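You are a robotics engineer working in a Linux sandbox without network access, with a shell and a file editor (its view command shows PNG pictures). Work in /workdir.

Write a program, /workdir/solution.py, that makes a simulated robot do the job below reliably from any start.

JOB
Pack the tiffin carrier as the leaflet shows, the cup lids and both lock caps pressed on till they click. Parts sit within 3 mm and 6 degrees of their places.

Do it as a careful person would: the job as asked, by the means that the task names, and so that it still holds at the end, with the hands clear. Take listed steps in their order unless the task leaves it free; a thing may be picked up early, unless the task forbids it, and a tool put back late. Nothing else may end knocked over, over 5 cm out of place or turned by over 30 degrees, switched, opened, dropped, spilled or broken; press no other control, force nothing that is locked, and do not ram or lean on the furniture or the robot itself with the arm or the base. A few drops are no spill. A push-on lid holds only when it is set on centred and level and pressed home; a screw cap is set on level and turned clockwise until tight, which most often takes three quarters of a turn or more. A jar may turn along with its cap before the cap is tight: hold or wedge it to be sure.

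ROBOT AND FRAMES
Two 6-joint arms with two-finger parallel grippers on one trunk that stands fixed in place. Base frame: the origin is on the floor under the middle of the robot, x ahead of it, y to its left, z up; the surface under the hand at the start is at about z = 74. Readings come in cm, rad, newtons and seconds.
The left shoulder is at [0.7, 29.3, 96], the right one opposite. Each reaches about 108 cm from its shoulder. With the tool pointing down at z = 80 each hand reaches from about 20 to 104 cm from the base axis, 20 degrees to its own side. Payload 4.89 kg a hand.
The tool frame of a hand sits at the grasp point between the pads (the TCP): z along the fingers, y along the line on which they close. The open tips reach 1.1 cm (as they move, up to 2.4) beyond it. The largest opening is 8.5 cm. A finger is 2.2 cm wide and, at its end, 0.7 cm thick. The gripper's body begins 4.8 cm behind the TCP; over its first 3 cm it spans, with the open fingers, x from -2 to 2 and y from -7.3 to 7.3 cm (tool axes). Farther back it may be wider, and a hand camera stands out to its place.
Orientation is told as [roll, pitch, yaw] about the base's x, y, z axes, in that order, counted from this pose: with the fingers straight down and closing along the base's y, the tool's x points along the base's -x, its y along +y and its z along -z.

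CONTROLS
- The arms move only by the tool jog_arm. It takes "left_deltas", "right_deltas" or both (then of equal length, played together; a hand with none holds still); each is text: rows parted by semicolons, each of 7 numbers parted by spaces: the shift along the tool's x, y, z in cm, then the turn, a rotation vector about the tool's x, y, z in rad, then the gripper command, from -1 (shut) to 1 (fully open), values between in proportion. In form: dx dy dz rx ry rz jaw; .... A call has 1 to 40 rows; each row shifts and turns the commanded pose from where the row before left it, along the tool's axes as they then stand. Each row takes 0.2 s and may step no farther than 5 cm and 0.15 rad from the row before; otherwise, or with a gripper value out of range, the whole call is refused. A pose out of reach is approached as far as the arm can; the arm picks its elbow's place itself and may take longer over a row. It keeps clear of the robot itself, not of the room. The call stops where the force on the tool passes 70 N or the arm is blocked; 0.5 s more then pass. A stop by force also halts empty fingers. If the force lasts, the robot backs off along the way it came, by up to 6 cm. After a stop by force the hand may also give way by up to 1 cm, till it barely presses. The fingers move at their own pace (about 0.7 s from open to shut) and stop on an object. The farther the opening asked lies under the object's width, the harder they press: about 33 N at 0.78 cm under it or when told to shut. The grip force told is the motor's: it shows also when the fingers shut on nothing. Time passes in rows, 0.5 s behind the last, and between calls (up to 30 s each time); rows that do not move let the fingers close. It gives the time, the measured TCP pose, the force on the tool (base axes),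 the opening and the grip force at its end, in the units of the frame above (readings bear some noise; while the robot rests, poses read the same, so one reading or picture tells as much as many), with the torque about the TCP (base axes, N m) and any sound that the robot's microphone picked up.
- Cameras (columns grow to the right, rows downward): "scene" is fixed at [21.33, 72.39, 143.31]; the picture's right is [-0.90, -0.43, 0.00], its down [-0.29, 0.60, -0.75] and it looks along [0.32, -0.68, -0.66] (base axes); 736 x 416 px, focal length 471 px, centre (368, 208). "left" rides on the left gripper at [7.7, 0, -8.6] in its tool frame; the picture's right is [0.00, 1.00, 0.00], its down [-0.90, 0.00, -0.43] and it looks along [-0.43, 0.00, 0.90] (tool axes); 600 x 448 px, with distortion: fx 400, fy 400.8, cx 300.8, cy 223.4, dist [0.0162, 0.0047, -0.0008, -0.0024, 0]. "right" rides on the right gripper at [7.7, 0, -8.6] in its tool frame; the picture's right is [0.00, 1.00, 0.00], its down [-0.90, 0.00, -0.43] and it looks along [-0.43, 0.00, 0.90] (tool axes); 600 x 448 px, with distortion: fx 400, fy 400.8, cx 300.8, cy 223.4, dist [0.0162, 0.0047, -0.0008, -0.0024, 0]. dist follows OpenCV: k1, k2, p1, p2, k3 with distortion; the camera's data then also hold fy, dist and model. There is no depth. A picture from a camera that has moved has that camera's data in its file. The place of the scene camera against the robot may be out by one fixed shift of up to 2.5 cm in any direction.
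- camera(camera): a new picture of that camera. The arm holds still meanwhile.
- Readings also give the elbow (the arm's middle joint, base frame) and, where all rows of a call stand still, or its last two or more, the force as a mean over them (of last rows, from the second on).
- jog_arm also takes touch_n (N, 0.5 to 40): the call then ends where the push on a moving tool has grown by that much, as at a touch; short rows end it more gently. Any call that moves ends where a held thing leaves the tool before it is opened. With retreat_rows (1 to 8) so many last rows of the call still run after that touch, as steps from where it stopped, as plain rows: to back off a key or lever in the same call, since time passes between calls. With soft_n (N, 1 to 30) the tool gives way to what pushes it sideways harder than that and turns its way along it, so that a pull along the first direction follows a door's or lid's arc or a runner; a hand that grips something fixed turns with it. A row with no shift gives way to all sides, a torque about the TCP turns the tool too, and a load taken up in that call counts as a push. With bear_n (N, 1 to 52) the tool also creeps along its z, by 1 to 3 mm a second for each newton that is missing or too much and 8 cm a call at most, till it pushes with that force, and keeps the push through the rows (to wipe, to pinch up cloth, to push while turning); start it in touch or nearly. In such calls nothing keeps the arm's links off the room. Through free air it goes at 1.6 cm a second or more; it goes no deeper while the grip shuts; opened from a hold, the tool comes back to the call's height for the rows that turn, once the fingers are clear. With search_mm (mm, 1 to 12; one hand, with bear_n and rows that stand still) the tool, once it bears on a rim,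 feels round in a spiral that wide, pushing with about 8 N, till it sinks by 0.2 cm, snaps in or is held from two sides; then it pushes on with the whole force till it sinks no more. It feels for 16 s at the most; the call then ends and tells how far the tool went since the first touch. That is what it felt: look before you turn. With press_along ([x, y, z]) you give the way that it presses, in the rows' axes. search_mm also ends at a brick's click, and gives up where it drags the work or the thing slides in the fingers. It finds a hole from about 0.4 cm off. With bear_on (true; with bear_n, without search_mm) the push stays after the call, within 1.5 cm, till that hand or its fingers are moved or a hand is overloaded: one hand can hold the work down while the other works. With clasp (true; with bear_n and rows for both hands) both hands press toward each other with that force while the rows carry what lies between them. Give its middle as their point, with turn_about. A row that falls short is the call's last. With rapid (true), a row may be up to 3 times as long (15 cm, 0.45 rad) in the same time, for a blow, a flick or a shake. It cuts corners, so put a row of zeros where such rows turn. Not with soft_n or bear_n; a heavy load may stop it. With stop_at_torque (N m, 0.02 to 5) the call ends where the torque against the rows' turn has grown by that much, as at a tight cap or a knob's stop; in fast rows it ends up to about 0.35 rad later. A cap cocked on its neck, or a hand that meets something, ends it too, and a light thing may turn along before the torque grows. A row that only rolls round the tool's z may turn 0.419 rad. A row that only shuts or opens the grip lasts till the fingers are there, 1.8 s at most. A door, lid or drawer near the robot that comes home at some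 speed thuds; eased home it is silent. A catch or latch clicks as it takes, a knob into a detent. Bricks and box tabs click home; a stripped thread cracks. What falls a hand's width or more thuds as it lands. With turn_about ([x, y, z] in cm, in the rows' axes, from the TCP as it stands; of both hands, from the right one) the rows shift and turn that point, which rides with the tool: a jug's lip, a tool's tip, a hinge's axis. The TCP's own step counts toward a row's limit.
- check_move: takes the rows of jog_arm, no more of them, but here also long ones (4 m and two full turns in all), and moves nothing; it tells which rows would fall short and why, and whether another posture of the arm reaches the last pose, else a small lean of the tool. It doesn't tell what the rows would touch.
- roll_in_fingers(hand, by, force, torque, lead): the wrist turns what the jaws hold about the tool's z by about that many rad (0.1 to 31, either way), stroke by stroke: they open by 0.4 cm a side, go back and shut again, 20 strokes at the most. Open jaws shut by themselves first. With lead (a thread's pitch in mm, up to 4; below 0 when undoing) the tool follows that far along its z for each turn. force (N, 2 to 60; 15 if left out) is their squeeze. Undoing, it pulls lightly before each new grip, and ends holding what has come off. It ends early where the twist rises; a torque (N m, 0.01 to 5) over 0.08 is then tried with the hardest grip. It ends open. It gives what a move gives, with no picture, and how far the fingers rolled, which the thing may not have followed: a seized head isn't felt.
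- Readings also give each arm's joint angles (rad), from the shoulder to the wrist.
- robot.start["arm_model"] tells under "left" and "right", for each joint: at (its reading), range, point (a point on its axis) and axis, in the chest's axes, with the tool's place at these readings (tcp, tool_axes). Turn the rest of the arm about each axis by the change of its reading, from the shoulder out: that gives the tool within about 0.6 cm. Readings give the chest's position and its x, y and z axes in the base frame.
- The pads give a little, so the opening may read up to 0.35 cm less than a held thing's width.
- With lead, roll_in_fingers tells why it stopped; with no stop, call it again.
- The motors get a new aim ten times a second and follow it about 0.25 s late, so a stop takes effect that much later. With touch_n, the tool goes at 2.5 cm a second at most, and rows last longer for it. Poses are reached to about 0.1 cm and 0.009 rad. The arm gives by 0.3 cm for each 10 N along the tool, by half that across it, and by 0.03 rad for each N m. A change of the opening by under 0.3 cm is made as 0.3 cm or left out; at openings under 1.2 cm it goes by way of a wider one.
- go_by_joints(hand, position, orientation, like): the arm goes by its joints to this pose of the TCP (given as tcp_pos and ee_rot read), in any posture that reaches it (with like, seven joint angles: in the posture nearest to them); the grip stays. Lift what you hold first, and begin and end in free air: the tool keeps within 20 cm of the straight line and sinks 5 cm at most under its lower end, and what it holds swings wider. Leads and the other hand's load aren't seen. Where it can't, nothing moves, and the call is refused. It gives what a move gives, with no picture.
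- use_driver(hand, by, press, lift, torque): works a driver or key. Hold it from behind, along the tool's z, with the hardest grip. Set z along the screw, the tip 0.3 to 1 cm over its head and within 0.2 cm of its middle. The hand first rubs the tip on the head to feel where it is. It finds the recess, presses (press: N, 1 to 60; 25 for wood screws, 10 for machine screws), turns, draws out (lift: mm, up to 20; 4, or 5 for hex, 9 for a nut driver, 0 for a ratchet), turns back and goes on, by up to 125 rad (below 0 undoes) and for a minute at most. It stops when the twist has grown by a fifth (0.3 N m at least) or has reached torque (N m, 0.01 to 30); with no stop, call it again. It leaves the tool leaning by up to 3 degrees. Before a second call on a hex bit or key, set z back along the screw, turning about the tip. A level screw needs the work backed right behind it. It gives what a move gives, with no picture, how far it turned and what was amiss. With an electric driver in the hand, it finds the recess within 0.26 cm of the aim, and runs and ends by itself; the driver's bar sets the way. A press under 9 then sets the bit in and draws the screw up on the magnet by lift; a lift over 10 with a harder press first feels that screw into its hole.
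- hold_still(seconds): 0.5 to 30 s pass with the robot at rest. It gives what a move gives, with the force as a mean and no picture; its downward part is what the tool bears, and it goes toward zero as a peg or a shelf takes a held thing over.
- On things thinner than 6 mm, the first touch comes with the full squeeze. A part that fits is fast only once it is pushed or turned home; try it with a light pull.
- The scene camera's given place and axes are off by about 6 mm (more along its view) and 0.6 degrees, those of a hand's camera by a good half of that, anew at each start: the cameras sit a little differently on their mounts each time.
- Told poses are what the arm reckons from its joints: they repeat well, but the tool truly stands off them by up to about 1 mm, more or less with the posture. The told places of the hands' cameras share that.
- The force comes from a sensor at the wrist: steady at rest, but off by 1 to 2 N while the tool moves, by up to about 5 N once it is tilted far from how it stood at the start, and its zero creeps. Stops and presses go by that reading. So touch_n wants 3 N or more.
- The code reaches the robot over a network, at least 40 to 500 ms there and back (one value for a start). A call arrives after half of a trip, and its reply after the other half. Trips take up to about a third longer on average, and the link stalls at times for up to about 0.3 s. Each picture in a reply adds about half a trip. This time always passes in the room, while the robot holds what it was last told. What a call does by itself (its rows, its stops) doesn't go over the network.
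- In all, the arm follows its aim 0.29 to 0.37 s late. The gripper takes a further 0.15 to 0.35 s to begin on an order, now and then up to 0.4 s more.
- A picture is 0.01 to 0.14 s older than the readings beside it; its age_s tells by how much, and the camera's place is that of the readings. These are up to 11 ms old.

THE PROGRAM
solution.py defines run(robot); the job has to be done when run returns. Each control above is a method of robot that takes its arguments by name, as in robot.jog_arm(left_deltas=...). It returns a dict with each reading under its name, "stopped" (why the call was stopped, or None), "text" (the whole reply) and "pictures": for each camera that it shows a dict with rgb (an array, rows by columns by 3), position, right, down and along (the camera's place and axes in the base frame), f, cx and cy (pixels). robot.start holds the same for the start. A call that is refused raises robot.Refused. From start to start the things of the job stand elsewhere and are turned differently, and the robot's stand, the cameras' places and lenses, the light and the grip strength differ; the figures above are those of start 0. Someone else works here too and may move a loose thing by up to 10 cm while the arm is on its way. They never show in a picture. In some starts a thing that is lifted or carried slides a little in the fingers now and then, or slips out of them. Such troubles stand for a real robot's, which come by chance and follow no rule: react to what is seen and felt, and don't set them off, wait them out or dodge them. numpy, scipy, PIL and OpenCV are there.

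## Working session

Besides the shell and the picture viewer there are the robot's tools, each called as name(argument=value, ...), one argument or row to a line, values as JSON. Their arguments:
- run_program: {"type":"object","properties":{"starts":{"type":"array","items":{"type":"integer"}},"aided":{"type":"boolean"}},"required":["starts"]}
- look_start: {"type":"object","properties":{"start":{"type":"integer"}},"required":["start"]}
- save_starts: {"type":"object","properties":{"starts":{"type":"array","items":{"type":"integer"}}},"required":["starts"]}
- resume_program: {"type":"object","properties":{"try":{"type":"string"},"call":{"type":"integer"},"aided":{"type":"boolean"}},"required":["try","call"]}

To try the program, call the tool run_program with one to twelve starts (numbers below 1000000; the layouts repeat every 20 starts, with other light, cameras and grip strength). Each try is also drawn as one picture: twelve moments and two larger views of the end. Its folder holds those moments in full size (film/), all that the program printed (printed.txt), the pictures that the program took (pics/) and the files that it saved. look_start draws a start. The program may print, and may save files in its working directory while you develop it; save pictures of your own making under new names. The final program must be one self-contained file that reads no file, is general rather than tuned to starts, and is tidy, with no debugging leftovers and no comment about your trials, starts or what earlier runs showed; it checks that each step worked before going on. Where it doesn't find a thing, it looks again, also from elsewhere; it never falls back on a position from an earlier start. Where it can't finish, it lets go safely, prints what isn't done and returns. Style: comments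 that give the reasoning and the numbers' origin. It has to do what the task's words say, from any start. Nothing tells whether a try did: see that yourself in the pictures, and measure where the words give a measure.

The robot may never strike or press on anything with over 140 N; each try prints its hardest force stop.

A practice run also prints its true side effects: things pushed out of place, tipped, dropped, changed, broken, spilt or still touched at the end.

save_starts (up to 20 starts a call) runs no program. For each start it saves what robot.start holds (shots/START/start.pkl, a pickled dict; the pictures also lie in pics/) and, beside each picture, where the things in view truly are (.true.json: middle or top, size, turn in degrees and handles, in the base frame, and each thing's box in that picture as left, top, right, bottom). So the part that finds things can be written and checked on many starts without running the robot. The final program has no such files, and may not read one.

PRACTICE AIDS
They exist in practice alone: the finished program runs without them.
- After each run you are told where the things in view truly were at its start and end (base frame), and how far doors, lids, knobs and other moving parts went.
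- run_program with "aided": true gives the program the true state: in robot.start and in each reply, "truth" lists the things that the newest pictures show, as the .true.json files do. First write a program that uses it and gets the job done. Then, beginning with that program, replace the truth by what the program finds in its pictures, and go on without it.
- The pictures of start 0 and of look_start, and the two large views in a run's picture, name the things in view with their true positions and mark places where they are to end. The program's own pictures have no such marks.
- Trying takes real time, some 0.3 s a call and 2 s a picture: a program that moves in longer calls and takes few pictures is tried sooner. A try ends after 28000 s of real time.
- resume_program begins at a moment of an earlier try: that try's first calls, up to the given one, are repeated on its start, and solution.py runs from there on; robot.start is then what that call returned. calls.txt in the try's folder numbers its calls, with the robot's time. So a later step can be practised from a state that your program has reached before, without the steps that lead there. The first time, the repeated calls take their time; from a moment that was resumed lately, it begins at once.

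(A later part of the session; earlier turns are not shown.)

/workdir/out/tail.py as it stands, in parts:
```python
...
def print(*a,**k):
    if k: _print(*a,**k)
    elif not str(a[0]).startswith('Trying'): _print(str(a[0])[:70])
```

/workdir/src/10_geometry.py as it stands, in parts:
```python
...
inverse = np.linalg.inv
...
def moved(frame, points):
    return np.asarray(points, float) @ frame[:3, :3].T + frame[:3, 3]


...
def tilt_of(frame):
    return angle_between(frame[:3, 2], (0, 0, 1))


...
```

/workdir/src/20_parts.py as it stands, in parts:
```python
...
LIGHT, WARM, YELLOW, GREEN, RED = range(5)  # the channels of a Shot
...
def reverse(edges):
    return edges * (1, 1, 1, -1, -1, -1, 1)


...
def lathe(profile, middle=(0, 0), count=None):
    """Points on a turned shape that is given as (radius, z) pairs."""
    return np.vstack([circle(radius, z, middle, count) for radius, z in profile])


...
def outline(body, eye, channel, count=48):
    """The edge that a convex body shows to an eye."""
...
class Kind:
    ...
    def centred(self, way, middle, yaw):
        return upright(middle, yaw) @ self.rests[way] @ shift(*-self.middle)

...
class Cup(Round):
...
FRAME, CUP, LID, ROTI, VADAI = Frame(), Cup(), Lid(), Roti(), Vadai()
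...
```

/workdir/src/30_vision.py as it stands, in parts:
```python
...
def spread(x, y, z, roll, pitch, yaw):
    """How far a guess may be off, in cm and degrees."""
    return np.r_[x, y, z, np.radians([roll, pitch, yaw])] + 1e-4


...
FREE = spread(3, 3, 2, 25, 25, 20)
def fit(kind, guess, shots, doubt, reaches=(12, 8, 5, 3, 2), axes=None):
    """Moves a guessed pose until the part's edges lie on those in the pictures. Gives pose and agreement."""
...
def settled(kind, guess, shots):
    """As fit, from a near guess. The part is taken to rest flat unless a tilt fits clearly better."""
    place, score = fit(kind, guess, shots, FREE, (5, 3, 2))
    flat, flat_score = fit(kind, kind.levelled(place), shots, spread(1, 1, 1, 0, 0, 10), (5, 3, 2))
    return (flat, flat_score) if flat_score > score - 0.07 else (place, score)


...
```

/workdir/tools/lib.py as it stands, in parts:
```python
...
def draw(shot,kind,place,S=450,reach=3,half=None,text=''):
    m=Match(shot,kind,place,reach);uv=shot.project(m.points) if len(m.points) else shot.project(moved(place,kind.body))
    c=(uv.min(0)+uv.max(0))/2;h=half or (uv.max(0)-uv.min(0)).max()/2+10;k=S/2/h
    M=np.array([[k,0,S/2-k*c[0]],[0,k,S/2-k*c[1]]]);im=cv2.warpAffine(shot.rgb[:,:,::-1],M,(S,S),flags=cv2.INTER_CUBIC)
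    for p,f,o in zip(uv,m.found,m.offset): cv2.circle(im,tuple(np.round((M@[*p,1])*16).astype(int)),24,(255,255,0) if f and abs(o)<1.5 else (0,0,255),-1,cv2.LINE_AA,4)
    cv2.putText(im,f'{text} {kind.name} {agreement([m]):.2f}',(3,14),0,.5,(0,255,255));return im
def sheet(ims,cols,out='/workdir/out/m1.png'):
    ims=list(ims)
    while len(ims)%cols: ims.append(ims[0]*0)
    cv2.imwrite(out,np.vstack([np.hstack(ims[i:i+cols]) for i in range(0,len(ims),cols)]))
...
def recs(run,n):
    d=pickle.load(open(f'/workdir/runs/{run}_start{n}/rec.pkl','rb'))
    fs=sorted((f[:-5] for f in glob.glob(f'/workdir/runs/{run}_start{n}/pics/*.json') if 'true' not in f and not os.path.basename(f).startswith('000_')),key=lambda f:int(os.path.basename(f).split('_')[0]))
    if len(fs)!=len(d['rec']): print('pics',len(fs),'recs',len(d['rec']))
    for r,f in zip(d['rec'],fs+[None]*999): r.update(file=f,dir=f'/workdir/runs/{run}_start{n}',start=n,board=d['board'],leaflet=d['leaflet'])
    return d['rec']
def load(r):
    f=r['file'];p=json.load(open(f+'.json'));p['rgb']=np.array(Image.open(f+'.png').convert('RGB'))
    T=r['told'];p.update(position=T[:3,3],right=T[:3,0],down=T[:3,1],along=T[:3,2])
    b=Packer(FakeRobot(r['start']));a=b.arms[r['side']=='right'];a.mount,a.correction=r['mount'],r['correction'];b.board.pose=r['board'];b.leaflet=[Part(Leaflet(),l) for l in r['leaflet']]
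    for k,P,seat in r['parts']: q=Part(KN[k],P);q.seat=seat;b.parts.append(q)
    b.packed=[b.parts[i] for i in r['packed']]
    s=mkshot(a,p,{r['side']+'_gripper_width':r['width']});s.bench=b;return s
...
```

```bash
cd /workdir; cat src/30_*; cat dev/trace.py; cat dev/slips.py
```

```text
# ---------------------------------------------------------------------------- seeing

class Shot:
    """A hand camera's picture, with what is needed to lay a model over it."""

    def __init__(self, picture, arm):
        self.arm, self.tool, self.told = arm, arm.aim, told_camera(picture)
        self.focal = np.array([picture["f"], picture.get("fy", picture["f"])])
        self.centre = np.array([picture["cx"], picture["cy"]])
        self.lens = np.array(picture.get("dist", np.zeros(5)), float)
        rgb = cv2.GaussianBlur(picture["rgb"].astype(np.float32), (0, 0), 0.7)
        self.size = np.array(rgb.shape[1::-1])
        # Ratios of colours hold through shade and exposure; the added 4 tames the grain in the dark.
        red, green, blue = cv2.split(np.log(rgb + 4))
        self.tinted = np.dstack([red - green, green - blue, rgb.mean(2)])
        # Where the red nears the top of its range, orange things are washed out by about this much.
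        self.glare = 0.3 * np.clip((rgb[..., 0] - 220) / 30, 0, 1)
        # Each channel is scaled so that a step of 1 within two pixels stands clear of the grain.
        self.channels = [rgb.mean(2) / 7, ((red + green) / 2 - blue + self.glare) / 0.07, (green - blue) / 0.035,
                         (green - red) / 0.07, (red - 2 * green + blue) / 0.04]
        fingers = finger_boxes(arm.reading("gripper_width"))
        self.fingers = np.vstack([fingers, fingers[:, [0, 1, 3, 2, 4, 5]] * (1, 1, -1, -1, 1, 1)])
        self.load = None  # the outline of a held part, once `hide` has marked it

    @property
    def camera(self):
        return self.told @ self.arm.correction

    @property
    def eye(self):
        return self.camera[:3, 3]

    @property
    def colours(self):
        """Each pixel's log(red / green), log(green / blue) and brightness, as in white light."""
        return self.tinted - np.float32([*self.arm.tint, 0])

    def project(self, points):
        local = moved(inverse(self.camera), points)
        x, y = (local[:, :2] / np.maximum(local[:, 2:], 0.1)).clip(-3, 3).T
        k1, k2, p1, p2 = self.lens[:4]
        r2 = x * x + y * y
        gain = 1 + k1 * r2 + k2 * r2 * r2
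        return self.centre + self.focal * np.c_[x * gain + 2 * p1 * x * y + p2 * (r2 + 2 * x * x),
                                                y * gain + 2 * p2 * x * y + p1 * (r2 + 2 * y * y)]

    def point_at(self, pixel, z):
        """Where a pixel's ray meets a level plane. The lens bends it too little to matter here."""
        ray = self.camera[:3, :3] @ np.r_[(pixel - self.centre) / self.focal, 1]
        return self.eye + ray * (z - self.eye[2]) / min(ray[2], -0.05)

    def shows(self, points):
        """Which points lie in the picture and behind neither the fingers nor the load."""
        pixels = self.project(points)
        shown = ((pixels > 3) & (pixels < self.size - 4)).all(1)
        if self.load is not None:
            shown &= sample(self.load, pixels[:, None])[:, 0] == 0
        low = shown & (pixels[:, 1] > self.centre[1])  # the fingers are in the picture's lower half
        if low.any():
            to_tool = inverse(self.tool)
            eye = moved(to_tool, self.eye)
            rays = (moved(to_tool, points[low]) - eye + 1e-9).T[:, None]
            sides = [(self.fingers[:, k::2] + grow - eye).T[..., None] / rays for k, grow in ((0, -0.05), (1, 0.05))]
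            enter, leave = np.minimum(*sides).max(0), np.maximum(*sides).min(0)
            shown[low] = ~((enter < leave) & (enter > 0) & (enter < 0.97)).any(0)
        return shown

    def hide(self, points):
        self.load = np.zeros(self.size[::-1], np.uint8)
        hull = cv2.convexHull(self.project(points).astype(np.int32))
        cv2.fillConvexPoly(self.load, hull, 255)
        cv2.polylines(self.load, [hull], True, 255, 12)

    def mask(self, colour, leeway=0.0):
        low, high = np.reshape(colour, (2, 2)).T + self.arm.tint + [[-leeway], [leeway]]
        warmer, yellower, light = cv2.split(self.tinted)
        return np.uint8((warmer + self.glare > low[0]) & (warmer < high[0]) & (light > 25)
                        & (yellower + self.glare / 2 > low[1]) & (yellower < high[1]))


def sample(image, pixels):
    """The image's values at (..., 2) pixel positions."""
    grid = pixels.astype(np.float32).reshape(len(pixels), -1, 2)
    values = cv2.remap(image, grid, None, cv2.INTER_LINEAR, borderMode=cv2.BORDER_REPLICATE)
    return values.reshape(pixels.shape[:-1] + image.shape[2:])


class Match:
    """A model's edges laid over a picture, each with the way to the nearest such edge in it."""

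    def __init__(self, shot, kind, place, reach):
        edges = kind.edges_at(place, shot.eye)
        points = moved(place, edges[:, :3])
        shown = shot.shows(points)
        self.shot, self.enough_shown = shot, shown.mean() > kind.least_shown
        edges, self.points = edges[shown], points[shown]
        self.offset, self.found = np.zeros(len(edges)), np.zeros(len(edges), bool)
        self.pull = np.zeros((len(edges), 3))  # how a point's motion moves its edge, in px per cm
        if len(edges):
            self.search(edges, place, reach)

    def search(self, edges, place, reach):
        shot = self.shot
        pixels = shot.project(self.points)
        along = unit(shot.project(self.points + 0.01 * edges[:, 3:6] @ place[:3, :3].T) - pixels)
        outward = along[:, ::-1] * (-1, 1)
        steps = np.arange(-reach - 2, reach + 3)
        lines = (pixels[:, None, None] + outward[:, None, None] * steps[:, None, None]
                 + along[:, None, None] * np.array([-1, 0, 1])[:, None])
        profile = np.zeros((len(edges), len(steps)))
        for channel in set(edges[:, 6].astype(int)):
            rows = edges[:, 6] == channel
            profile[rows] = sample(shot.channels[channel], lines[rows]).mean(2)
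        fall = profile[:, :-2] - profile[:, 2:]
        before, here, after, steps = fall[:, :-2], fall[:, 1:-1], fall[:, 2:], steps[2:-2]
        merit = np.where((here >= before) & (here > after) & (here > 1),
                         np.sqrt(abs(here)) * np.exp(-(steps / reach) ** 2), 0)
        best = np.arange(len(edges)), merit.argmax(1)
        bend = np.minimum(before[best] - 2 * here[best] + after[best], -1e-6)
        self.offset = steps[best[1]] + np.clip((before[best] - after[best]) / bend / 2, -0.5, 0.5)
        self.found = merit[best] > 0
        local = moved(inverse(shot.camera), self.points)
        slope = np.c_[outward, -(outward * local[:, :2]).sum(1) / local[:, 2]]
        self.pull = shot.focal[0] / local[:, 2:] * slope @ shot.camera[:3, :3].T

    def levers(self, axes):
        """How the edges move with a twist of the part in these axes."""
        return np.c_[self.pull @ axes[:3, :3], np.cross(self.points - axes[:3, 3], self.pull) @ axes[:3, :3]]


def agreement(matches, within=1.5):
    """The share of the shown edges that the pictures bear out; 0 where too little is shown."""
    if not any(match.enough_shown for match in matches):
        return 0.0
    return np.concatenate([m.found * np.exp(-(m.offset / within) ** 2 / 2) for m in matches]).mean()


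def robust_step(matches, levers, reach, spread, so_far):
    """The least-squares step that closes the offsets, held by a prior and deaf to stray edges."""
    offsets = np.concatenate([match.offset for match in matches])
    found = np.concatenate([match.found for match in matches])
    stiffness = np.diag(1 / np.square(spread))
    step = np.zeros(len(spread))
    for scale in (reach, reach / 2, reach / 4, reach / 4):
        weights = found / (1 + ((offsets - levers @ step) / max(scale, 0.7)) ** 2) / max(scale, 1.5) ** 2
        step = np.linalg.solve((levers.T * weights) @ levers + stiffness,
                               (levers.T * weights) @ offsets - stiffness @ so_far)
    return step


def spread(x, y, z, roll, pitch, yaw):
    """How far a guess may be off, in cm and degrees."""
    return np.r_[x, y, z, np.radians([roll, pitch, yaw])] + 1e-4


LEVEL = spread(3, 3, 0.15, 0, 0, 20)
FREE = spread(3, 3, 2, 25, 25, 20)


def fit(kind, guess, shots, doubt, reaches=(12, 8, 5, 3, 2), axes=None):
    """Moves a guessed pose until the part's edges lie on those in the pictures. Gives pose and agreement."""
    axes = shift(*moved(guess, kind.middle)) if axes is None else axes
    change, place = np.zeros(6), guess
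    for reach in reaches:
        matches = [Match(shot, kind, place, reach) for shot in shots]
        change += robust_step(matches, np.vstack([m.levers(axes) for m in matches]), reach, doubt, change)
        place = axes @ twist(change) @ inverse(axes) @ guess
    return place, agreement([Match(shot, kind, place, 3) for shot in shots])


def best_fit(kind, guesses, shots, doubt, keep=3, reaches=(12, 8, 5, 3, 2), axes=None):
    """Fits from the most promising of several guesses and gives the best outcome."""
    if len(guesses) > keep:
        guesses = sorted(guesses, key=lambda guess: -agreement(
            [Match(shot, kind, guess, reaches[0]) for shot in shots], reaches[0] / 3))[:keep]
    return max((fit(kind, guess, shots, doubt, reaches, axes) for guess in guesses), key=lambda result: result[1])


def spun(kind, place, degrees):
    """The pose turned about the vertical through the part's mark."""
    axis = shift(*moved(place, kind.mark))
    return axis @ turn("z", degrees) @ inverse(axis) @ place


def fit_any_yaw(kind, guess, shot, doubt):
    """As fit, for a part that may be turned any way about the vertical."""
    if kind.spin < 180 and abs(guess[2, 0 if kind is CAP else 2]) > 0.7:  # it is round
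        return fit(kind, guess, [shot], doubt, (8, 5, 3))
    for step, reaches in ((15, (8, 5, 3)), (6, (4, 3, 2))):
        guesses = [spun(kind, guess, angle) for angle in range(0, 180 if tilt_of(guess) < 45 else 360, step)]
        guess, score = best_fit(kind, guesses, [shot], doubt, 2, reaches)
    return guess, score


def settled(kind, guess, shots):
    """As fit, from a near guess. The part is taken to rest flat unless a tilt fits clearly better."""
    place, score = fit(kind, guess, shots, FREE, (5, 3, 2))
    flat, flat_score = fit(kind, kind.levelled(place), shots, spread(1, 1, 1, 0, 0, 10), (5, 3, 2))
    return (flat, flat_score) if flat_score > score - 0.07 else (place, score)


def tipped(kind, place, by=24):
    """The pose tipped to four sides, as a part lies across the board's edge."""
    middle = shift(*moved(place, kind.middle))
    return [middle @ turn("z", way) @ turn("x", by) @ turn("z", -way) @ inverse(middle) @ place
            for way in yaw_of(place) + np.arange(0, 360, 90)]


def patches(shot, colour, area, z, leeway):
    """The middles of the patches in a picture that have this colour and, at this height, about this area."""
    scale = shot.focal[0] / length(shot.point_at(shot.centre, z) - shot.eye)
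    # Closing bridges a string, a rod or a hole; opening parts neighbours that touch in the picture.
    mask = shot.mask(colour, leeway)
    for operation, size in ((cv2.MORPH_CLOSE, 0.7), (cv2.MORPH_OPEN, 0.3 * math.sqrt(area))):
        brush = cv2.getStructuringElement(cv2.MORPH_ELLIPSE, (round(size * scale / 2) * 2 + 1,) * 2)
        mask = cv2.morphologyEx(mask, operation, brush)
    _, _, stats, middles = cv2.connectedComponentsWithStats(mask)
    for pixels, middle in zip(stats[1:, cv2.CC_STAT_AREA], middles[1:]):
        point, right, below = (shot.point_at(middle + step, z) for step in ((0, 0), (1, 0), (0, 1)))
        if 0.45 < pixels * length(np.cross(right - point, below - point)) / area < 2.4:
            yield point


def painted_as(place, shots):
    """Which tier stands there, by the colour of its outer wall."""
    points = moved(place, circle(6.8, 3.0))
    outward = unit(points - moved(place, (0, 0, 3.0)))
    colours = np.vstack([sample(shot.colours, shot.project(points))[
        shot.shows(points) & ((outward * unit(shot.eye - points)).sum(1) > 0.25)] for shot in shots])
    if len(colours) < 8:
        return None
    return min(TIERS, key=lambda tier: length(np.median(colours[:, :2], axis=0) - tier.paint))


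def is_reversed(kind, place, shots):
    """Whether a flat lid or a cup on its side is the other way round than its outline has suggested."""
    shot = shots[kind is CUP]
    top_shown = place[:3, 2] @ (shot.eye - moved(place, kind.middle)) > 0

    def colour(radius, inset):  # on the end that faces the camera
        ring = circle(radius, kind.height - inset if top_shown else inset)
        return np.median(sample(shot.colours, shot.project(moved(place, ring))), axis=0)

    if kind is CUP:  # its top is yellow with dhal
        return abs(place[2, 2]) < 0.7 and (colour(1.2, 0)[1] > 0.45) != top_shown
    # From below, a lid shows a bright rim round a dark wall.
    return abs(place[2, 2]) > 0.7 and (colour(2.45, 0.15)[2] < 0.88 * colour(2.74, 0.15)[2]) == top_shown


def detect(kind, shots, is_taken, floor, way, leeway):
    """The scores and poses of the parts that pictures from high up show lying in this way on this floor."""
    found, tried, doubt = [], [], spread(1, 1, 1, 10, 10, 10)
    colour, area, mark = kind.sight(way)
    for point in (point for shot in shots for point in patches(shot, colour, area, floor + mark[2], leeway)):
        guess = kind.resting(way, point - mark)
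        if is_taken(kind, guess) or any(gap_between(guess, other) < 0.7 for other in tried):
            continue
        tried.append(guess)
        near = [shot for shot in shots if shot.shows(moved(guess, kind.body[::4])).mean() > 0.7]
        near = sorted(near, key=lambda shot: length(shot.eye - point))[:3]
        if not near or (kind in TIERS and painted_as(guess, shots) is not kind):
            continue
        place, _ = fit_any_yaw(kind, guess, near[0], spread(3, 3, 0.3, 2, 2, 20))
        place, score = fit(kind, place, near, doubt, (5, 3, 2))
        if score < 0.6:
            place, score = best_fit(kind, [place] + tipped(kind, place), near, doubt, 5, (8, 5, 3, 2))
        found.append((score, place))
    return found


def find_rectangle(kind, shots, z, likeness, may_lie_at):
    """Where on a level plane a rectangle stands out most from its surround, by each pixel's likeness to it."""
    shape, corner = (90, 170), np.array([30, -80])  # 1 cm cells over all that the arms reach
    points = np.c_[np.indices(shape).reshape(2, -1).T + corner, np.full(np.prod(shape), z)]
    votes, looks = np.zeros(shape), np.full(shape, 1e-3)
    for shot in shots:
        shown = shot.shows(points).reshape(shape)
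        votes += shown * sample(likeness(shot), shot.project(points).reshape(*shape, 2))
        looks += shown
    maps = np.dstack([votes / looks, may_lie_at(points).reshape(shape)])
    inner = (kind.size[1] | 1, kind.size[0] | 1)
    outer = (inner[0] + 6, inner[1] + 6)
    results = []
    for yaw in range(-30, 31):
        turning = cv2.getRotationMatrix2D((shape[1] / 2, shape[0] / 2), yaw, 1)
        share, allowed = cv2.split(
            cv2.warpAffine(maps, turning, shape[::-1], flags=cv2.INTER_LINEAR | cv2.WARP_INVERSE_MAP))
        inside, around = (cv2.boxFilter(share, -1, size, normalize=False) for size in (inner, outer))
        contrast = inside / np.prod(inner) - (around - inside) / (np.prod(outer) - np.prod(inner))
        _, top, _, spot = cv2.minMaxLoc(contrast * allowed)
        results.append((top, upright((*(corner + (turning @ (*spot, 1))[::-1]), TABLE), yaw)))
    return max(results, key=lambda result: result[0])


# ---- dev tail
import pickle,time,traceback
np.set_printoptions(suppress=True,precision=2,linewidth=200)
REC=[];LOGF=open('log.txt','w');STATE=dict(n=0,t=0,truth=[])
def log(*a): print(f"[{STATE['n']} {STATE['t']:.0f}s]",*a,file=LOGF,flush=True)
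class Proxy:
    def __init__(s,r): s._r=r;s.start=r.start;s.Refused=r.Refused
    def __getattr__(s,name):
        f=getattr(s._r,name)
        def g(**k):
            STATE['n']+=1;r=f(**k);STATE['t']=r.get('t',STATE['t'])
            if name=='camera': STATE['truth']=r.get('truth') or [];STATE['cam']=STATE['n']
            side='left' if 'left_deltas' in k else 'right'
            if r.get('stopped') or r.get('heard') or 'bear_n' in k: log('   jog',{a:b for a,b in k.items() if a in('touch_n','bear_n')},str(r.get('stopped'))[:90],r.get('heard'),'tcp',r.get(side+'_tcp_pos'),'F',r.get(side+'_contact_force'),'w',r.get(side+'_gripper_width'))
            return r
        return g
TN={'frame':'frame','green tier':'green','cream tier':'cream','pink tier':'pink','dhal cup':'dhal','cup lid':'lid','roti parcel':'roti','vadai':'vadai','cover':'cover','handle':'handle','lock cap':'cap'}
def terr(kind,P):
    m=moved(P,kind.middle) if kind is not FRAME else moved(P,(0,0,9.45));c=[t for t in STATE['truth'] if TN[kind.name] in t['name']]
    if not c: return ''
    t=min(c,key=lambda t:length(m-t['centre']));return f"err{m-t['centre']} tilt {tilt_of(P):.0f}/{t['tilt']}"+(f" dyaw {(yaw_of(P)-t['yaw']+45)%90-45:.1f}" if kind.spin==180 else '')
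def vec(T): v=untwist(T);return f"{v[:3]}{np.round(np.degrees(v[3:]),1)}"
_shoot=Arm.shoot
def shoot(self):
    s=_shoot(self);b=STATE['b']
    REC.append(dict(n=STATE['cam'],side=self.side,told=s.told,mount=self.mount.copy(),correction=self.correction,width=self.reading('gripper_width'),load=self.load and self.load.kind.name,hold=self.hold,truth=STATE['truth'],
      parts=[(p.kind.name,p.pose,p.seat) for p in b.parts],packed=[b.parts.index(p) for p in b.packed],where=[f.name for f in traceback.extract_stack()][-6:-1]))
    return s
Arm.shoot=shoot
def wrap(cls,name,before=None,after=None):
    f=getattr(cls,name)
    def g(self,*a,**k):
        x=before(self,*a,**k) if before else None
        try: r=f(self,*a,**k)
        except Setback as e: log('  !',name,e);raise
        if after: after(self,r,x,*a,**k)
        return r
    setattr(cls,name,g)
_agree=agreement
def agreement(m,within=1.5): STATE['score']=_agree(m,within);STATE['share']=sum(len(x.points) for x in m);return STATE['score']
wrap(Packer,'attempt',lambda s,k,seat: log('ATTEMPT',k.name,seat[:3,3]))
wrap(Packer,'carry',lambda s,p: log(' carry',p.arm.side,f'cost {p.cost:.1f} g{p.grasp.cost:.1f} pick {p.pick.cost:.1f}/{p.pick.opening:.2f} put {p.put.cost:.1f}/{p.put.opening:.2f} lean {angle_between(p.pick.tool[:3,2],(0,0,-1)):.0f},{angle_between(p.put.tool[:3,2],(0,0,-1)):.0f}','to',(p.put.tool@inverse(p.grasp.tool))[:3,3]))
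wrap(Packer,'pick',None,lambda s,r,x,p: log('  picked w',p.arm.reading('gripper_width'),'gf',p.arm.reading('gripper_force')))
wrap(Packer,'check_hold',lambda s,a:a.hold,lambda s,r,x,a: log('  hold',vec(pose(position=-(x@shift(*a.load.kind.middle))[:3,3])@a.hold@inverse(x)@pose(position=(x@shift(*a.load.kind.middle))[:3,3])),'sc %.2f'%_agree([Match(Shot0(r),a.load.kind,r.tool@a.hold,3)]),'was',terr(a.load.kind,r.tool@x),'now',terr(a.load.kind,r.tool@a.hold)))
def Shot0(s):
    import copy;c=copy.copy(s);c.load=None;return c
wrap(Packer,'fit_carrier',lambda s,*a:s.frame.pose,lambda s,r,x,*a: log('  carrier','sc %.2f n %d'%(STATE['score'],STATE['share']),'d',s.frame.pose[:3,3]-x[:3,3],'%.1f'%(yaw_of(s.frame.pose)-yaw_of(x)),terr(FRAME,s.frame.pose)))
wrap(Packer,'measure',None,lambda s,r,x,p,shots: log('  measure',p.kind.name,None if r is None else f'{moved(r,p.kind.middle)} sc {_agree([Match(q,p.kind,r,3) for q in shots]):.2f} tilt {tilt_of(r):.0f} '+terr(p.kind,r)))
wrap(Packer,'sits',None,lambda s,r,x,p,seat: log('  sits',r,moved(inverse(s.frame.pose),p.middle)-moved(seat,p.kind.middle)))
wrap(Arm,'feel_to',None,lambda s,r,x,*a: r and log('   left %.2f'%r))
wrap(Packer,'search',lambda s,k,*a: s.missing(k) and log(' search',k.name))
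wrap(Arm,'holds',None,lambda s,r,x,k: (k.soft or not r) and log('   holds',r,'asked %.2f'%s.opening,s.reading('gripper_width'),s.reading('gripper_force')))
for _n in('coax','press','unload','put_down','find_carrier','plan_relay'): wrap(Packer,_n,lambda s,*a,_n=_n: log(' ',_n))
_init=Packer.__init__
def init(self,robot): STATE['b']=self;_init(self,robot)
Packer.__init__=init
_run=run
def run(robot):
    t0=time.time()
    try: _run(Proxy(robot))
    except Exception as e: log(traceback.format_exc());print('CRASH',repr(e)[:100])
    finally:
        b=STATE['b'];pickle.dump(dict(rec=REC,board=b.board.pose,leaflet=[l.pose for l in b.leaflet]),open('rec.pkl','wb'));log('real',round(time.time()-t0))

# ---- injected drops (after trace.py)
PROB={'dhal cup':.25,'cup lid':.3,'roti parcel':.3,'vadai':.12,'green tier':.15,'cream tier':.15,'pink tier':.15,'cover':.4,'handle':.6,'lock cap':.4}
INJ=dict(rng=None,seen=set(),rows=None,over=False)
_pick2=Packer.pick
def pick2(self,plan):
    INJ['rows']=None;INJ['over']=False;_pick2(self,plan)
    rng=INJ['rng']=INJ['rng'] or np.random.default_rng(int(abs(self.arms[0].mount[0,3])*1e7+abs(self.arms[1].correction[0,3])*1e7)%1000000)
    key=len(self.packed)
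    if key not in INJ['seen']:
        INJ['seen'].add(key)
        if rng.random()<PROB[plan.part.kind.name]:
            if rng.random()<.15: INJ['over']=True
            else: INJ['rows']=rng.uniform(.15,1)
Packer.pick=pick2
_follow=Arm.follow
def follow(self,tools,**o):
    if self.load and not o and len(tools)>6 and (INJ['rows'] is not None or INJ['over']):
        k=len(tools)-2 if INJ['over'] else max(1,int(INJ['rows']*len(tools)));INJ['rows']=None;INJ['over']=False
        _follow(self,tools[:k]);kind=self.load.kind;load=self.load;self.load=None;self.grip(self.width+1.2);self.load=load
        log('=== DROP',kind.name,'at',moved(self.aim@self.hold,kind.middle),'from frame',moved(inverse(STATE['b'].frame.pose),moved(self.aim@self.hold,kind.middle)))
        raise Slipped(f'(test) {kind.name} dropped')
    return _follow(self,tools,**o)
Arm.follow=follow
_print=print
def print(*a,**k):
    if k: _print(*a,**k)
    elif not str(a[0]).startswith('Trying'): _print(str(a[0])[:70])
```

```bash
cd /workdir; cat lg.sh; ls runs 2>/dev/null | tail -3; ls; grep -n "measure dhal cup.*tilt 1[5-8]" -r $(ls -d */ | head -0) 2>/dev/null | head -0; cat tools/lib.py; cat tools/k6.py
```

```text
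#!/bin/sh
# lg.sh run start from to
awk -v a=$3 -v b=$4 '{n=substr($1,2)+0} n>=a && n<=b' /workdir/runs/$1_start$2/log.txt | sed -e 's/the force on the tool changed by as much as was asked; the *c* *o*/touch /' -e "s/jog {'touch_n': 4.0} stopped in //" -e 's/ hand)//' -e 's/  */ /g' -e 's/\[ /[/g' -e 's/ \]/]/g' -e 's/ None tcp/ tcp/' -e 's/the commanded pose is now the measured one//' | cut -c1-${5:-170}
033_start217
033_start218
033_start219
bak
dev
lg.sh
mk.sh
out
pics
runs
shots
solution.py
src
start0
tools
import sys,glob,pickle,time,os
import numpy as np, cv2
np.set_printoptions(suppress=True,precision=2,linewidth=200)
for _f in sorted(glob.glob('/workdir/src/*.py')): exec(compile(open(_f).read(),_f,'exec'))
class FakeRobot:
    def __init__(s,n): s.start=pickle.load(open(f'/workdir/shots/{n%20}/start.pkl','rb'))
def mkshot(arm,picture,reply):
    arm.reply=reply;arm.aim=told_camera(picture)@inverse(arm.mount);s=Shot(picture,arm);s.rgb=picture['rgb'];return s
def survey_of(n):
    f=glob.glob(f'/workdir/runs/01[01]_start{n}/survey.pkl')[0];r=FakeRobot(n);arms={h:Arm(r,h) for h in('left','right')}
    return arms,[mkshot(arms[d['side']],d['picture'],d['reply']) for d in pickle.load(open(f,'rb'))]
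def draw(shot,kind,place,S=450,reach=3,half=None,text=''):
    m=Match(shot,kind,place,reach);uv=shot.project(m.points) if len(m.points) else shot.project(moved(place,kind.body))
    c=(uv.min(0)+uv.max(0))/2;h=half or (uv.max(0)-uv.min(0)).max()/2+10;k=S/2/h
    M=np.array([[k,0,S/2-k*c[0]],[0,k,S/2-k*c[1]]]);im=cv2.warpAffine(shot.rgb[:,:,::-1],M,(S,S),flags=cv2.INTER_CUBIC)
    for p,f,o in zip(uv,m.found,m.offset): cv2.circle(im,tuple(np.round((M@[*p,1])*16).astype(int)),24,(255,255,0) if f and abs(o)<1.5 else (0,0,255),-1,cv2.LINE_AA,4)
    cv2.putText(im,f'{text} {kind.name} {agreement([m]):.2f}',(3,14),0,.5,(0,255,255));return im
def sheet(ims,cols,out='/workdir/out/m1.png'):
    ims=list(ims)
    while len(ims)%cols: ims.append(ims[0]*0)
    cv2.imwrite(out,np.vstack([np.hstack(ims[i:i+cols]) for i in range(0,len(ims),cols)]))
TN={'frame':'frame','green tier':'green','cream tier':'cream','pink tier':'pink','dhal cup':'dhal','cup lid':'lid','roti parcel':'roti','vadai':'vadai','cover':'cover','handle':'handle','lock cap':'cap'}
_he=pickle.load(open('/workdir/out/he2.pkl','rb'));_r0=FakeRobot(0);ARMS0={h:Arm(_r0,h) for h in('left','right')}
for _h in ARMS0:
    ARMS0[_h].correction=twist(_he[_h]);ARMS0[_h].mount=pose(Rotation.from_euler('ZXY',[90,-25.52,0],degrees=True).as_matrix(),[7.71,0,-8.58])
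def old(f):
    f=glob.glob(f'/workdir/runs/00*_start0/{f}.pkl')[-1];d=pickle.load(open(f,'rb'))
    h=d.get('hand') or ('left' if any(k in f for k in ('cream','green','cups','roti')) else 'right')
    return mkshot(ARMS0[h],d,d.get('reply') if 'hand' in d else {h+'_gripper_width':8.53})
def looks_of(n,run='012'):
    d=pickle.load(open(glob.glob(f'/workdir/runs/{run}_start{n}/looks.pkl')[0],'rb'));r=FakeRobot(n);arms={h:Arm(r,h) for h in('left','right')}
    for h,(m,c) in d['arms'].items(): arms[h].mount,arms[h].correction=m,c
    K={k.name:k for k in KINDS}
    for l in d['looks']:
        l['kind']=K[l['kind']];l['truth']=[t for s in l['shots'] for t in (s['truth'] or [])];l['shots']=[mkshot(arms[s['side']],s['picture'],s['reply']) for s in l['shots']]
    return d
import json
from PIL import Image
KN={k.name:k for k in KINDS}
def recs(run,n):
    d=pickle.load(open(f'/workdir/runs/{run}_start{n}/rec.pkl','rb'))
    fs=sorted((f[:-5] for f in glob.glob(f'/workdir/runs/{run}_start{n}/pics/*.json') if 'true' not in f and not os.path.basename(f).startswith('000_')),key=lambda f:int(os.path.basename(f).split('_')[0]))
    if len(fs)!=len(d['rec']): print('pics',len(fs),'recs',len(d['rec']))
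    for r,f in zip(d['rec'],fs+[None]*999): r.update(file=f,dir=f'/workdir/runs/{run}_start{n}',start=n,board=d['board'],leaflet=d['leaflet'])
    return d['rec']
def load(r):
    f=r['file'];p=json.load(open(f+'.json'));p['rgb']=np.array(Image.open(f+'.png').convert('RGB'))
    T=r['told'];p.update(position=T[:3,3],right=T[:3,0],down=T[:3,1],along=T[:3,2])
    b=Packer(FakeRobot(r['start']));a=b.arms[r['side']=='right'];a.mount,a.correction=r['mount'],r['correction'];b.board.pose=r['board'];b.leaflet=[Part(Leaflet(),l) for l in r['leaflet']]
    for k,P,seat in r['parts']: q=Part(KN[k],P);q.seat=seat;b.parts.append(q)
    b.packed=[b.parts[i] for i in r['packed']]
    s=mkshot(a,p,{r['side']+'_gripper_width':r['width']});s.bench=b;return s
def overlay(shot,items,reach=3,text=''):
    im=shot.rgb[:,:,::-1].copy();t=text
    for kind,place in items:
        m=Match(shot,kind,place,reach);t+=f' {agreement([m]):.2f}'
        if len(m.points):
            for p,f,o in zip(shot.project(m.points),m.found,m.offset): cv2.circle(im,tuple(np.round(p*16).astype(int)),24,(255,255,0) if f and abs(o)<1.5 else (0,0,255),-1,cv2.LINE_AA,4)
    cv2.putText(im,t,(3,18),0,.6,(0,255,255),2);return im
# crops of all pictures that show a fallen part: k6.py name mintilt half runs...
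exec(open('/workdir/tools/lib.py').read())
name,mt,half=sys.argv[1],float(sys.argv[2]),float(sys.argv[3]);ims=[]
for a in sys.argv[4:]:
    run,n,lo,hi=a.split(':')
    for r in recs(run,int(n)):
        T=[t for t in r['truth'] if name in t['name'] and t['tilt']>mt]
        if T and int(lo)<=r['n']<=int(hi) and r['file'] and not r['load']:
            s=load(r);p=np.array([T[0]['centre']]);d=length(s.eye-p[0])
            if not s.shows(p)[0]: continue
            c=s.project(p)[0];S=240;h=half*400/d;k=S/2/h;M=np.array([[k,0,S/2-k*c[0]],[0,k,S/2-k*c[1]]]);im=cv2.warpAffine(s.rgb[:,:,::-1],M,(S,S),flags=cv2.INTER_CUBIC)
            cv2.putText(im,f"{run}/{n}:{r['n']} d{d:.0f} t{T[0]['tilt']}",(3,14),0,.5,(0,255,255));ims.append(im)
print(len(ims));sheet(ims[:30],6)
```

```bash
cd /workdir; grep -H "measure dhal cup.*tilt 1[5-8]" runs/03[23]_start*/log.txt | sed -e 's/runs.//' -e 's/.log.txt//' -e 's/  */ /g' | cut -c1-170 | awk -F: '{c[$1]++; if(c[$1]<=4) print}'; du -sh runs; df -h . | tail -1
```

```text
033_start211:[156 392s] measure dhal cup [56.78 -0.88 76.38] sc 0.83 tilt 175 err[-0.12 0.02 -0.12] tilt 175/180
033_start211:[176 472s] measure dhal cup [ 58.83 -24.4 76.44] sc 0.88 tilt 175 err[ 0.03 -0.1 -0.06] tilt 175/180
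033_start212:[122 337s] measure dhal cup [66.45 7.73 76.36] sc 0.88 tilt 176 err[ 0.05 0.03 -0.14] tilt 176/180
033_start212:[126 347s] measure dhal cup [66.47 7.71 76.33] sc 0.88 tilt 175 err[ 0.07 0.01 -0.17] tilt 175/180
033_start212:[146 438s] measure dhal cup [58.3 26.38 76.27] sc 0.92 tilt 176 err[ 0.1 -0.02 -0.23] tilt 176/180
033_start212:[159 493s] measure dhal cup [58.29 26.32 76.27] sc 0.91 tilt 175 err[ 0.09 0.02 -0.23] tilt 175/180
033_start219:[112 321s] measure dhal cup [43.11 22.87 76.23] sc 0.93 tilt 18 err[ 0.01 -0.03 0.13] tilt 18/19
6.2G	runs
/dev/vda        252G  8.2G   73G  11% /
```

```bash
cd /workdir; cat tools/dr.py; cat tools/r1.py; cat tools/t19.py | head -60
```

```text
import sys,re,glob,pickle,numpy as np
np.set_printoptions(suppress=True,precision=1)
TN={'green':'green','cream':'cream','pink':'pink','dhal':'dhal','cup':'lid','roti':'roti','vadai':'vadai','cover':'cover','handle':'handle','lock':'cap'}
for d in sorted(glob.glob(f'/workdir/runs/{sys.argv[1]}_start*')):
    L=open(d+'/log.txt').read().split('\n');R=pickle.load(open(d+'/rec.pkl','rb'))['rec'];print('##',d[-3:],open(d+'/printed.txt').read().strip().split('\n')[-1][:40]);k=None;errs=[]
    def flush():
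        if errs:
            o=[]
            for n,e in errs:
                if o and o[-1][1]==e: o[-1][2]+=1
                else: o.append([n,e,1])
            print('      ','; '.join(f'{n} {e}'+(f' x{c}' if c>1 else '') for n,e,c in o)[:330])
        errs.clear()
    for l in L:
        m=re.match(r'\[(\d+) ',l)
        if not m: continue
        n=int(m.group(1))
        if 'ATTEMPT' in l: k=l.split()[3]
        if 'DROP' in l or 'left the tool' in l:
            flush();at=np.array([float(x) for x in re.search(r'(?:at|tcp) \[([^]]*)\]',l).group(1).replace(',',' ').split()])
            T=[t for r in R if n<r['n']<n+20 for t in r['truth'] if TN[k] in t['name']];B=[np.array(t['centre']) for r in R if r['n']<n and not r['load'] for t in r['truth'] if TN[k] in t['name']][-6:]
            T=sorted(T,key=lambda t:np.linalg.norm(t['centre'][:2]-at[:2]))
            print(' ',n,'DROP' if 'DROP' in l else 'slip',k,at,l.split('frame')[1].strip() if 'frame' in l else '','->',(np.array(T[0]['centre']),T[0]['tilt']) if T else None)
        if '! attempt' in l and '(test)' not in l: errs.append((n,re.sub(r'the (green tier|dhal cup|cup lid|roti parcel|vadai|cover|handle|lock cap|pink tier|cream tier) ','',l.split('! attempt ')[1])[:34]))
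    flush()
# regression of measure() on all recorded find pairs.  r1.py out.pkl [old.pkl] -- runs...
exec(open('/workdir/tools/lib.py').read())
from multiprocessing import Pool
def pairs(R):
    i=0
    while i<len(R)-1:
        if R[i]['where'][-3:-1]==['find','view_twice'] and R[i+1]['where'][-3:-1]==['find','view_twice']: yield R[i],R[i+1];i+=2
        else: i+=1
def target(s):
    b=s.bench;P=[p for p in b.parts if p.seat is None]
    return min(P,key=lambda p:length(s.project(p.middle[None])[0]-(300.8,191.3))+3*abs(length(p.middle-s.eye)-p.kind.distance-3))
def one(d):
    run,n=os.path.basename(d).split('_start');n=int(n);out={}
    for r1,r2 in pairs(recs(run,n)):
        if not r2['file']: continue
        s=[load(r1),load(r2)];p=target(s[0]);t0=time.time();P=s[0].bench.measure(p,s);k=p.kind
        T=[t for t in r1['truth']+r2['truth'] if TN[k.name] in t['name']];m=p.middle if P is None else moved(P,k.middle)
        t=min(T,key=lambda t:length(m-t['centre'])) if T else None
        out[run,n,r1['n']]=dict(kind=k.name,P=P,m=m,sc=0 if P is None else agreement([Match(x,k,P,3) for x in s]),t=t,dt=time.time()-t0,way=None if P is None else k.rest_of(P)[0])
    return out
def show(v): return 'None' if v['P'] is None else f"{v['m']} sc {v['sc']:.2f} tilt {tilt_of(v['P']):.0f}"
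if __name__=='__main__':
    cv2.setNumThreads(1);a=sys.argv[1:];i=a.index('--');D=[d for r in a[i+1:] for d in sorted(glob.glob(f'/workdir/runs/{r}_start*' if '_' not in r else f'/workdir/runs/{r}'))]
    with Pool(2) as p: O={k:v for o in p.map(one,D,1) for k,v in o.items()}
    pickle.dump(O,open('/workdir/out/'+a[0],'wb'));print(len(O),'None',sum(v['P'] is None for v in O.values()),'time %.2f max %.1f'%(np.mean([v['dt'] for v in O.values()]),max(v['dt'] for v in O.values())))
    if i>1:
        Q=pickle.load(open('/workdir/out/'+a[1],'rb'))
        for k,v in O.items():
            q=Q.get(k)
            if q and ((v['P'] is None)!=(q['P'] is None) or v['P'] is not None and (length(v['m']-q['m'])>.15 or abs(tilt_of(v['P'])-tilt_of(q['P']))>6)):
                print(k,v['kind'],show(q),'->',show(v),'true',v['t'] and (np.round(v['t']['centre'],2),v['t']['tilt']))
exec(open('/workdir/tools/t_plan.py').read().split("if __name__")[0])
for n in [int(a) for a in sys.argv[1:]]:
  for kind,way in ((LID,2),(LID,1),(ROTI,2),(HANDLE,1),(CAP,1)):
    b=bench_of(n);t0=time.time()
    for k,seats in STEPS:
        if k is kind: break
        for seat in seats:
            if b.loose(k): p=b.loose(k)[0];p.pose=b.frame.pose@seat;p.seat=seat;b.packed.append(p)
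    part=b.loose(kind)[0];goal=b.frame.pose@seats[0]
    spots=list(itertools.islice(b.free_places(part,way),400));part.pose=spots[(37*n)%len(spots)];o=f'{n} {kind.name} {way} at {part.pose[:2,3]}:'
    for i in range(4):
        t1=time.time();p=b.plan(b.arms,[part],goal)
        if p.cost<=TOO_HARD: o+=f' direct {p.arm.side[0]}{p.cost:.1f}';break
        try: r=b.plan_relay(part,goal)
        except Setback: o+=' FAIL';break
        part.pose=r.put.tool@inverse(r.grasp.tool);o+=f' relay {r.arm.side[0]}{r.cost:.1f}->way{kind.rest_of(part.pose)[0]} lean {angle_between(r.pick.tool[:3,2],(0,0,-1)):.0f},{angle_between(r.put.tool[:3,2],(0,0,-1)):.0f} ({time.time()-t1:.0f}s)'
        if kind is ROTI: part.pose=kind.resting(0,(*part.middle[:2],75),kind.rest_of(part.pose)[1])
    print(o,flush=True)
```

```bash
cd /workdir; export OMP_NUM_THREADS=1 OPENBLAS_NUM_THREADS=1; cat > tools/u1.py <<'E'
exec(open('/workdir/tools/lib.py').read())
ims=[]
for n,calls in ((212,(122,146)),(211,(156,176))):
    R=recs('033',n)
    for c in calls:
        rs=[r for r in R if r['n']<=c][-2:];S=[load(r) for r in rs]
        t=[t for r in rs for t in r['truth'] if 'dhal' in t['name'] and t['tilt']>170][0]
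        P=CUP.centred(2,t['centre'],0)
        print(t['centre'],[ (moved(x[0],CUP.middle)-t['centre'],round(tilt_of(x[0])),round(x[1],2)) for x in (fit(CUP,P,S,FREE,(5,3,2)),fit(CUP,P,S,spread(1,1,1,0,0,10),(5,3,2)),settled(CUP,P,S))])
        ims+=[draw(s,CUP,P,330,half=75) for s in S]
sheet(ims,4)
E
python3 tools/u1.py
```

```text
[66.4, 7.7, 76.5] [(array([ 0.05,  0.03, -0.14]), 176, np.float64(0.86)), (array([-0.01,  0.01, -0.07]), 180, np.float64(0.73)), (array([ 0.05,  0.03, -0.14]), 176, np.float64(0.86))]
[58.2, 26.4, 76.5] [(array([ 0.09, -0.02, -0.23]), 176, np.float64(0.92)), (array([ 0.02,  0.01, -0.21]), 180, np.float64(0.78)), (array([ 0.09, -0.02, -0.23]), 176, np.float64(0.92))]
[56.9, -0.9, 76.5] [(array([-0.12,  0.02, -0.12]), 175, np.float64(0.82)), (array([-0.04, -0.09, -0.27]), 180, np.float64(0.71)), (array([-0.12,  0.02, -0.12]), 175, np.float64(0.82))]
[58.8, -24.3, 76.5] [(array([ 0.02, -0.1 , -0.05]), 175, np.float64(0.89)), (array([-0.06, -0.08,  0.03]), 180, np.float64(0.77)), (array([ 0.02, -0.1 , -0.05]), 175, np.float64(0.89))]
```

View /workdir/out/m1.png

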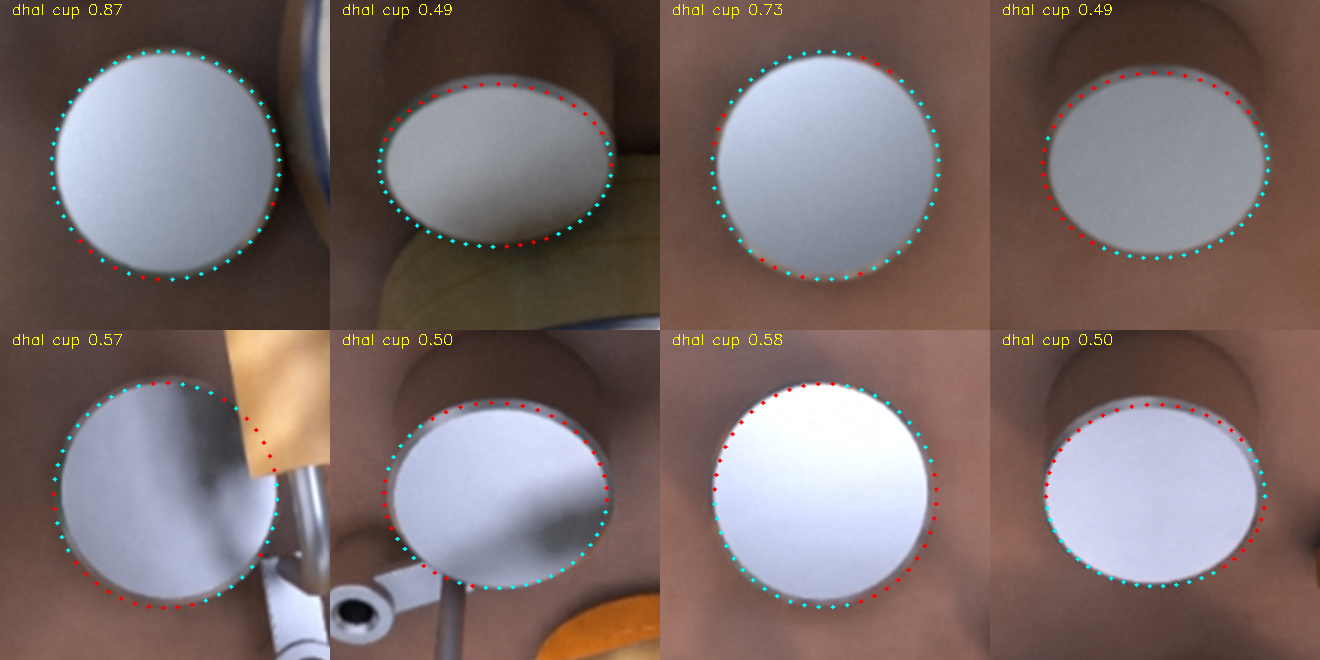

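```bash
cd /workdir; export OMP_NUM_THREADS=1 OPENBLAS_NUM_THREADS=1; cat > tools/u2.py <<'E'
exec(open('/workdir/tools/lib.py').read())
D=[]
for n,calls in ((212,(122,146)),(211,(156,176))):
    R=recs('033',n)
    for c in calls:
        rs=[r for r in R if r['n']<=c][-2:];S=[load(r) for r in rs]
        t=[t for r in rs for t in r['truth'] if 'dhal' in t['name'] and t['tilt']>170][0]
        D.append((S,CUP.centred(2,t['centre'],0),t))
res=[]
for r1,r2,z2 in itertools.product((2.1,2.15,2.2,2.25),(2.15,2.2,2.25,2.3),(0.1,0.2,0.3)):
    if r2<r1: continue
    B=lathe([(r1,0),(r2,z2)],count=48)
    Cup.edges_at=lambda s,p,e: reverse(outline(B,moved(inverse(p),e),WARM))
    o=[fit(CUP,P,S,spread(1,1,1,0,0,10),(5,3,2)) for S,P,t in D]
    res.append((np.mean([x[1] for x in o]),r1,r2,z2,np.array([moved(x[0],CUP.middle)[2]-76.5 for x in o]),[round(tilt_of(settled(CUP,P,S)[0])) for S,P,t in D]))
for r in sorted(res,key=lambda r:-r[0])[:10]: print('%.2f'%r[0],*r[1:])
E
python3 tools/u2.py
```

```text
0.87 2.25 2.25 0.3 [-0.04 -0.15 -0.06  0.03] [180, 180, 180, 180]
0.86 2.2 2.25 0.3 [ 0.03 -0.04  0.03  0.14] [180, 180, 180, 180]
0.84 2.25 2.25 0.2 [-0.08 -0.18 -0.12  0.01] [180, 180, 180, 180]
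0.84 2.2 2.3 0.3 [ 0.01 -0.09  0.01  0.1 ] [180, 180, 180, 180]
0.84 2.25 2.3 0.2 [-0.07 -0.17 -0.08  0.01] [180, 180, 180, 180]
0.83 2.25 2.3 0.3 [-0.02 -0.15 -0.02  0.04] [180, 180, 180, 180]
0.83 2.15 2.25 0.3 [0.05 0.   0.06 0.21] [180, 180, 180, 180]
0.82 2.15 2.3 0.3 [ 0.04 -0.05  0.03  0.14] [180, 180, 180, 180]
0.81 2.2 2.25 0.2 [-0.02 -0.09 -0.04  0.13] [180, 180, 176, 177]
0.81 2.2 2.3 0.2 [-0.04 -0.14 -0.07  0.05] [180, 180, 180, 180]
```

```bash
cd /workdir; cat tools/ed.py; cat tools/t_plan.py; cat mk.sh
```

```text
def sub(p,*pairs):
    p='/workdir/src/'+[f for f in __import__('os').listdir('/workdir/src') if f.startswith(str(p))][0]
    s=open(p).read()
    for a,b in pairs:
        assert s.count(a)==1,(p,a,s.count(a))
        s=s.replace(a,b)
    open(p,'w').write(s)
def between(p,a,b,new):
    p='/workdir/src/'+[f for f in __import__('os').listdir('/workdir/src') if f.startswith(str(p))][0]
    s=open(p).read();i=s.index(a);j=s.index(b,i);open(p,'w').write(s[:i]+new+s[j:])
exec(open('/workdir/tools/lib.py').read())
import json
def bench_of(n):
    f=f'/workdir/out/map_{n}.pkl';b=Packer(FakeRobot(n));K={k.name:k for k in KINDS}
    if not os.path.exists(f):
        arms,shots=survey_of(n);b.map_out(shots,(*TIERS, FRAME, COVER, LID, CUP, ROTI, VADAI, HANDLE, CAP))
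        pickle.dump((b.board.pose,b.leaflet[0].pose,[(p.kind.name,p.pose) for p in b.parts]),open(f,'wb'))
    bp,lp,ps=pickle.load(open(f,'rb'));b.board.pose=bp;b.leaflet=[Part(Leaflet(),lp)];b.parts=[]
    for k,P in ps:
        k=K[k]
        if tilt_of(P)<8 or k is CAP: P=k.levelled(P);P[2,3]=75 if (abs(moved(inverse(bp),P[:3,3])[:2])<(17,44)).all() else 74
        b.parts.append(Part(k,P))
    b.packed=b.loose(FRAME);b.frame.seat=np.eye(4);return b
if __name__=='__main__':
  for n in [int(a) for a in sys.argv[1:]]:
    b=bench_of(n);t0=time.time();o=[]
    for kind,seats in STEPS:
        for seat in seats:
            if not b.loose(kind): o.append(TN[kind.name]+':none');continue
            goal=b.goal(kind,seat) if kind is not LID else b.frame.pose@seat
            p=b.plan(b.arms,b.loose(kind),goal);s=''
            if p.cost>TOO_HARD:
                try:
                    r=b.plan_relay(p.part,goal);p.part.pose=r.put.tool@inverse(r.grasp.tool);s=f'RELAY({p.cost:.0f};{r.arm.side[0]}{r.cost:.1f})';p=b.plan(b.arms,[p.part],goal)
                except Setback: s='FAIL'
            b.carrier_seen_by=p.arm;p.part.pose=goal;p.part.seat=seat
            if kind in(LID,CAP):
                top=p.part.middle+(0,0,.8 if kind is LID else 1.05);st=[b.press_stance(a,p.part,top,2. if kind is LID else 0,b.rise(kind,goal) if kind is LID else 2) for a in b.arms];st=min(st,key=lambda s:s.cost);s+=f'[{st.cost:.1f}/{angle_between(st.tool[:3,2],(0,0,-1)) if st.tool is not None else -1:.0f}]'
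            b.packed.append(p.part);o.append(f'{TN[kind.name]}:{p.arm.side[0]}{p.cost:.1f}{s}')
    print(n,b.frame.pose[:2,3],round(yaw_of(b.frame.pose)),' '.join(o),f'{time.time()-t0:.0f}s',flush=True)
#!/bin/sh
cd /workdir; cat src/*.py $1 > solution.py; python -c "compile(open('solution.py').read(),'s','exec')"; python -m pyflakes solution.py 2>/dev/null | head
```

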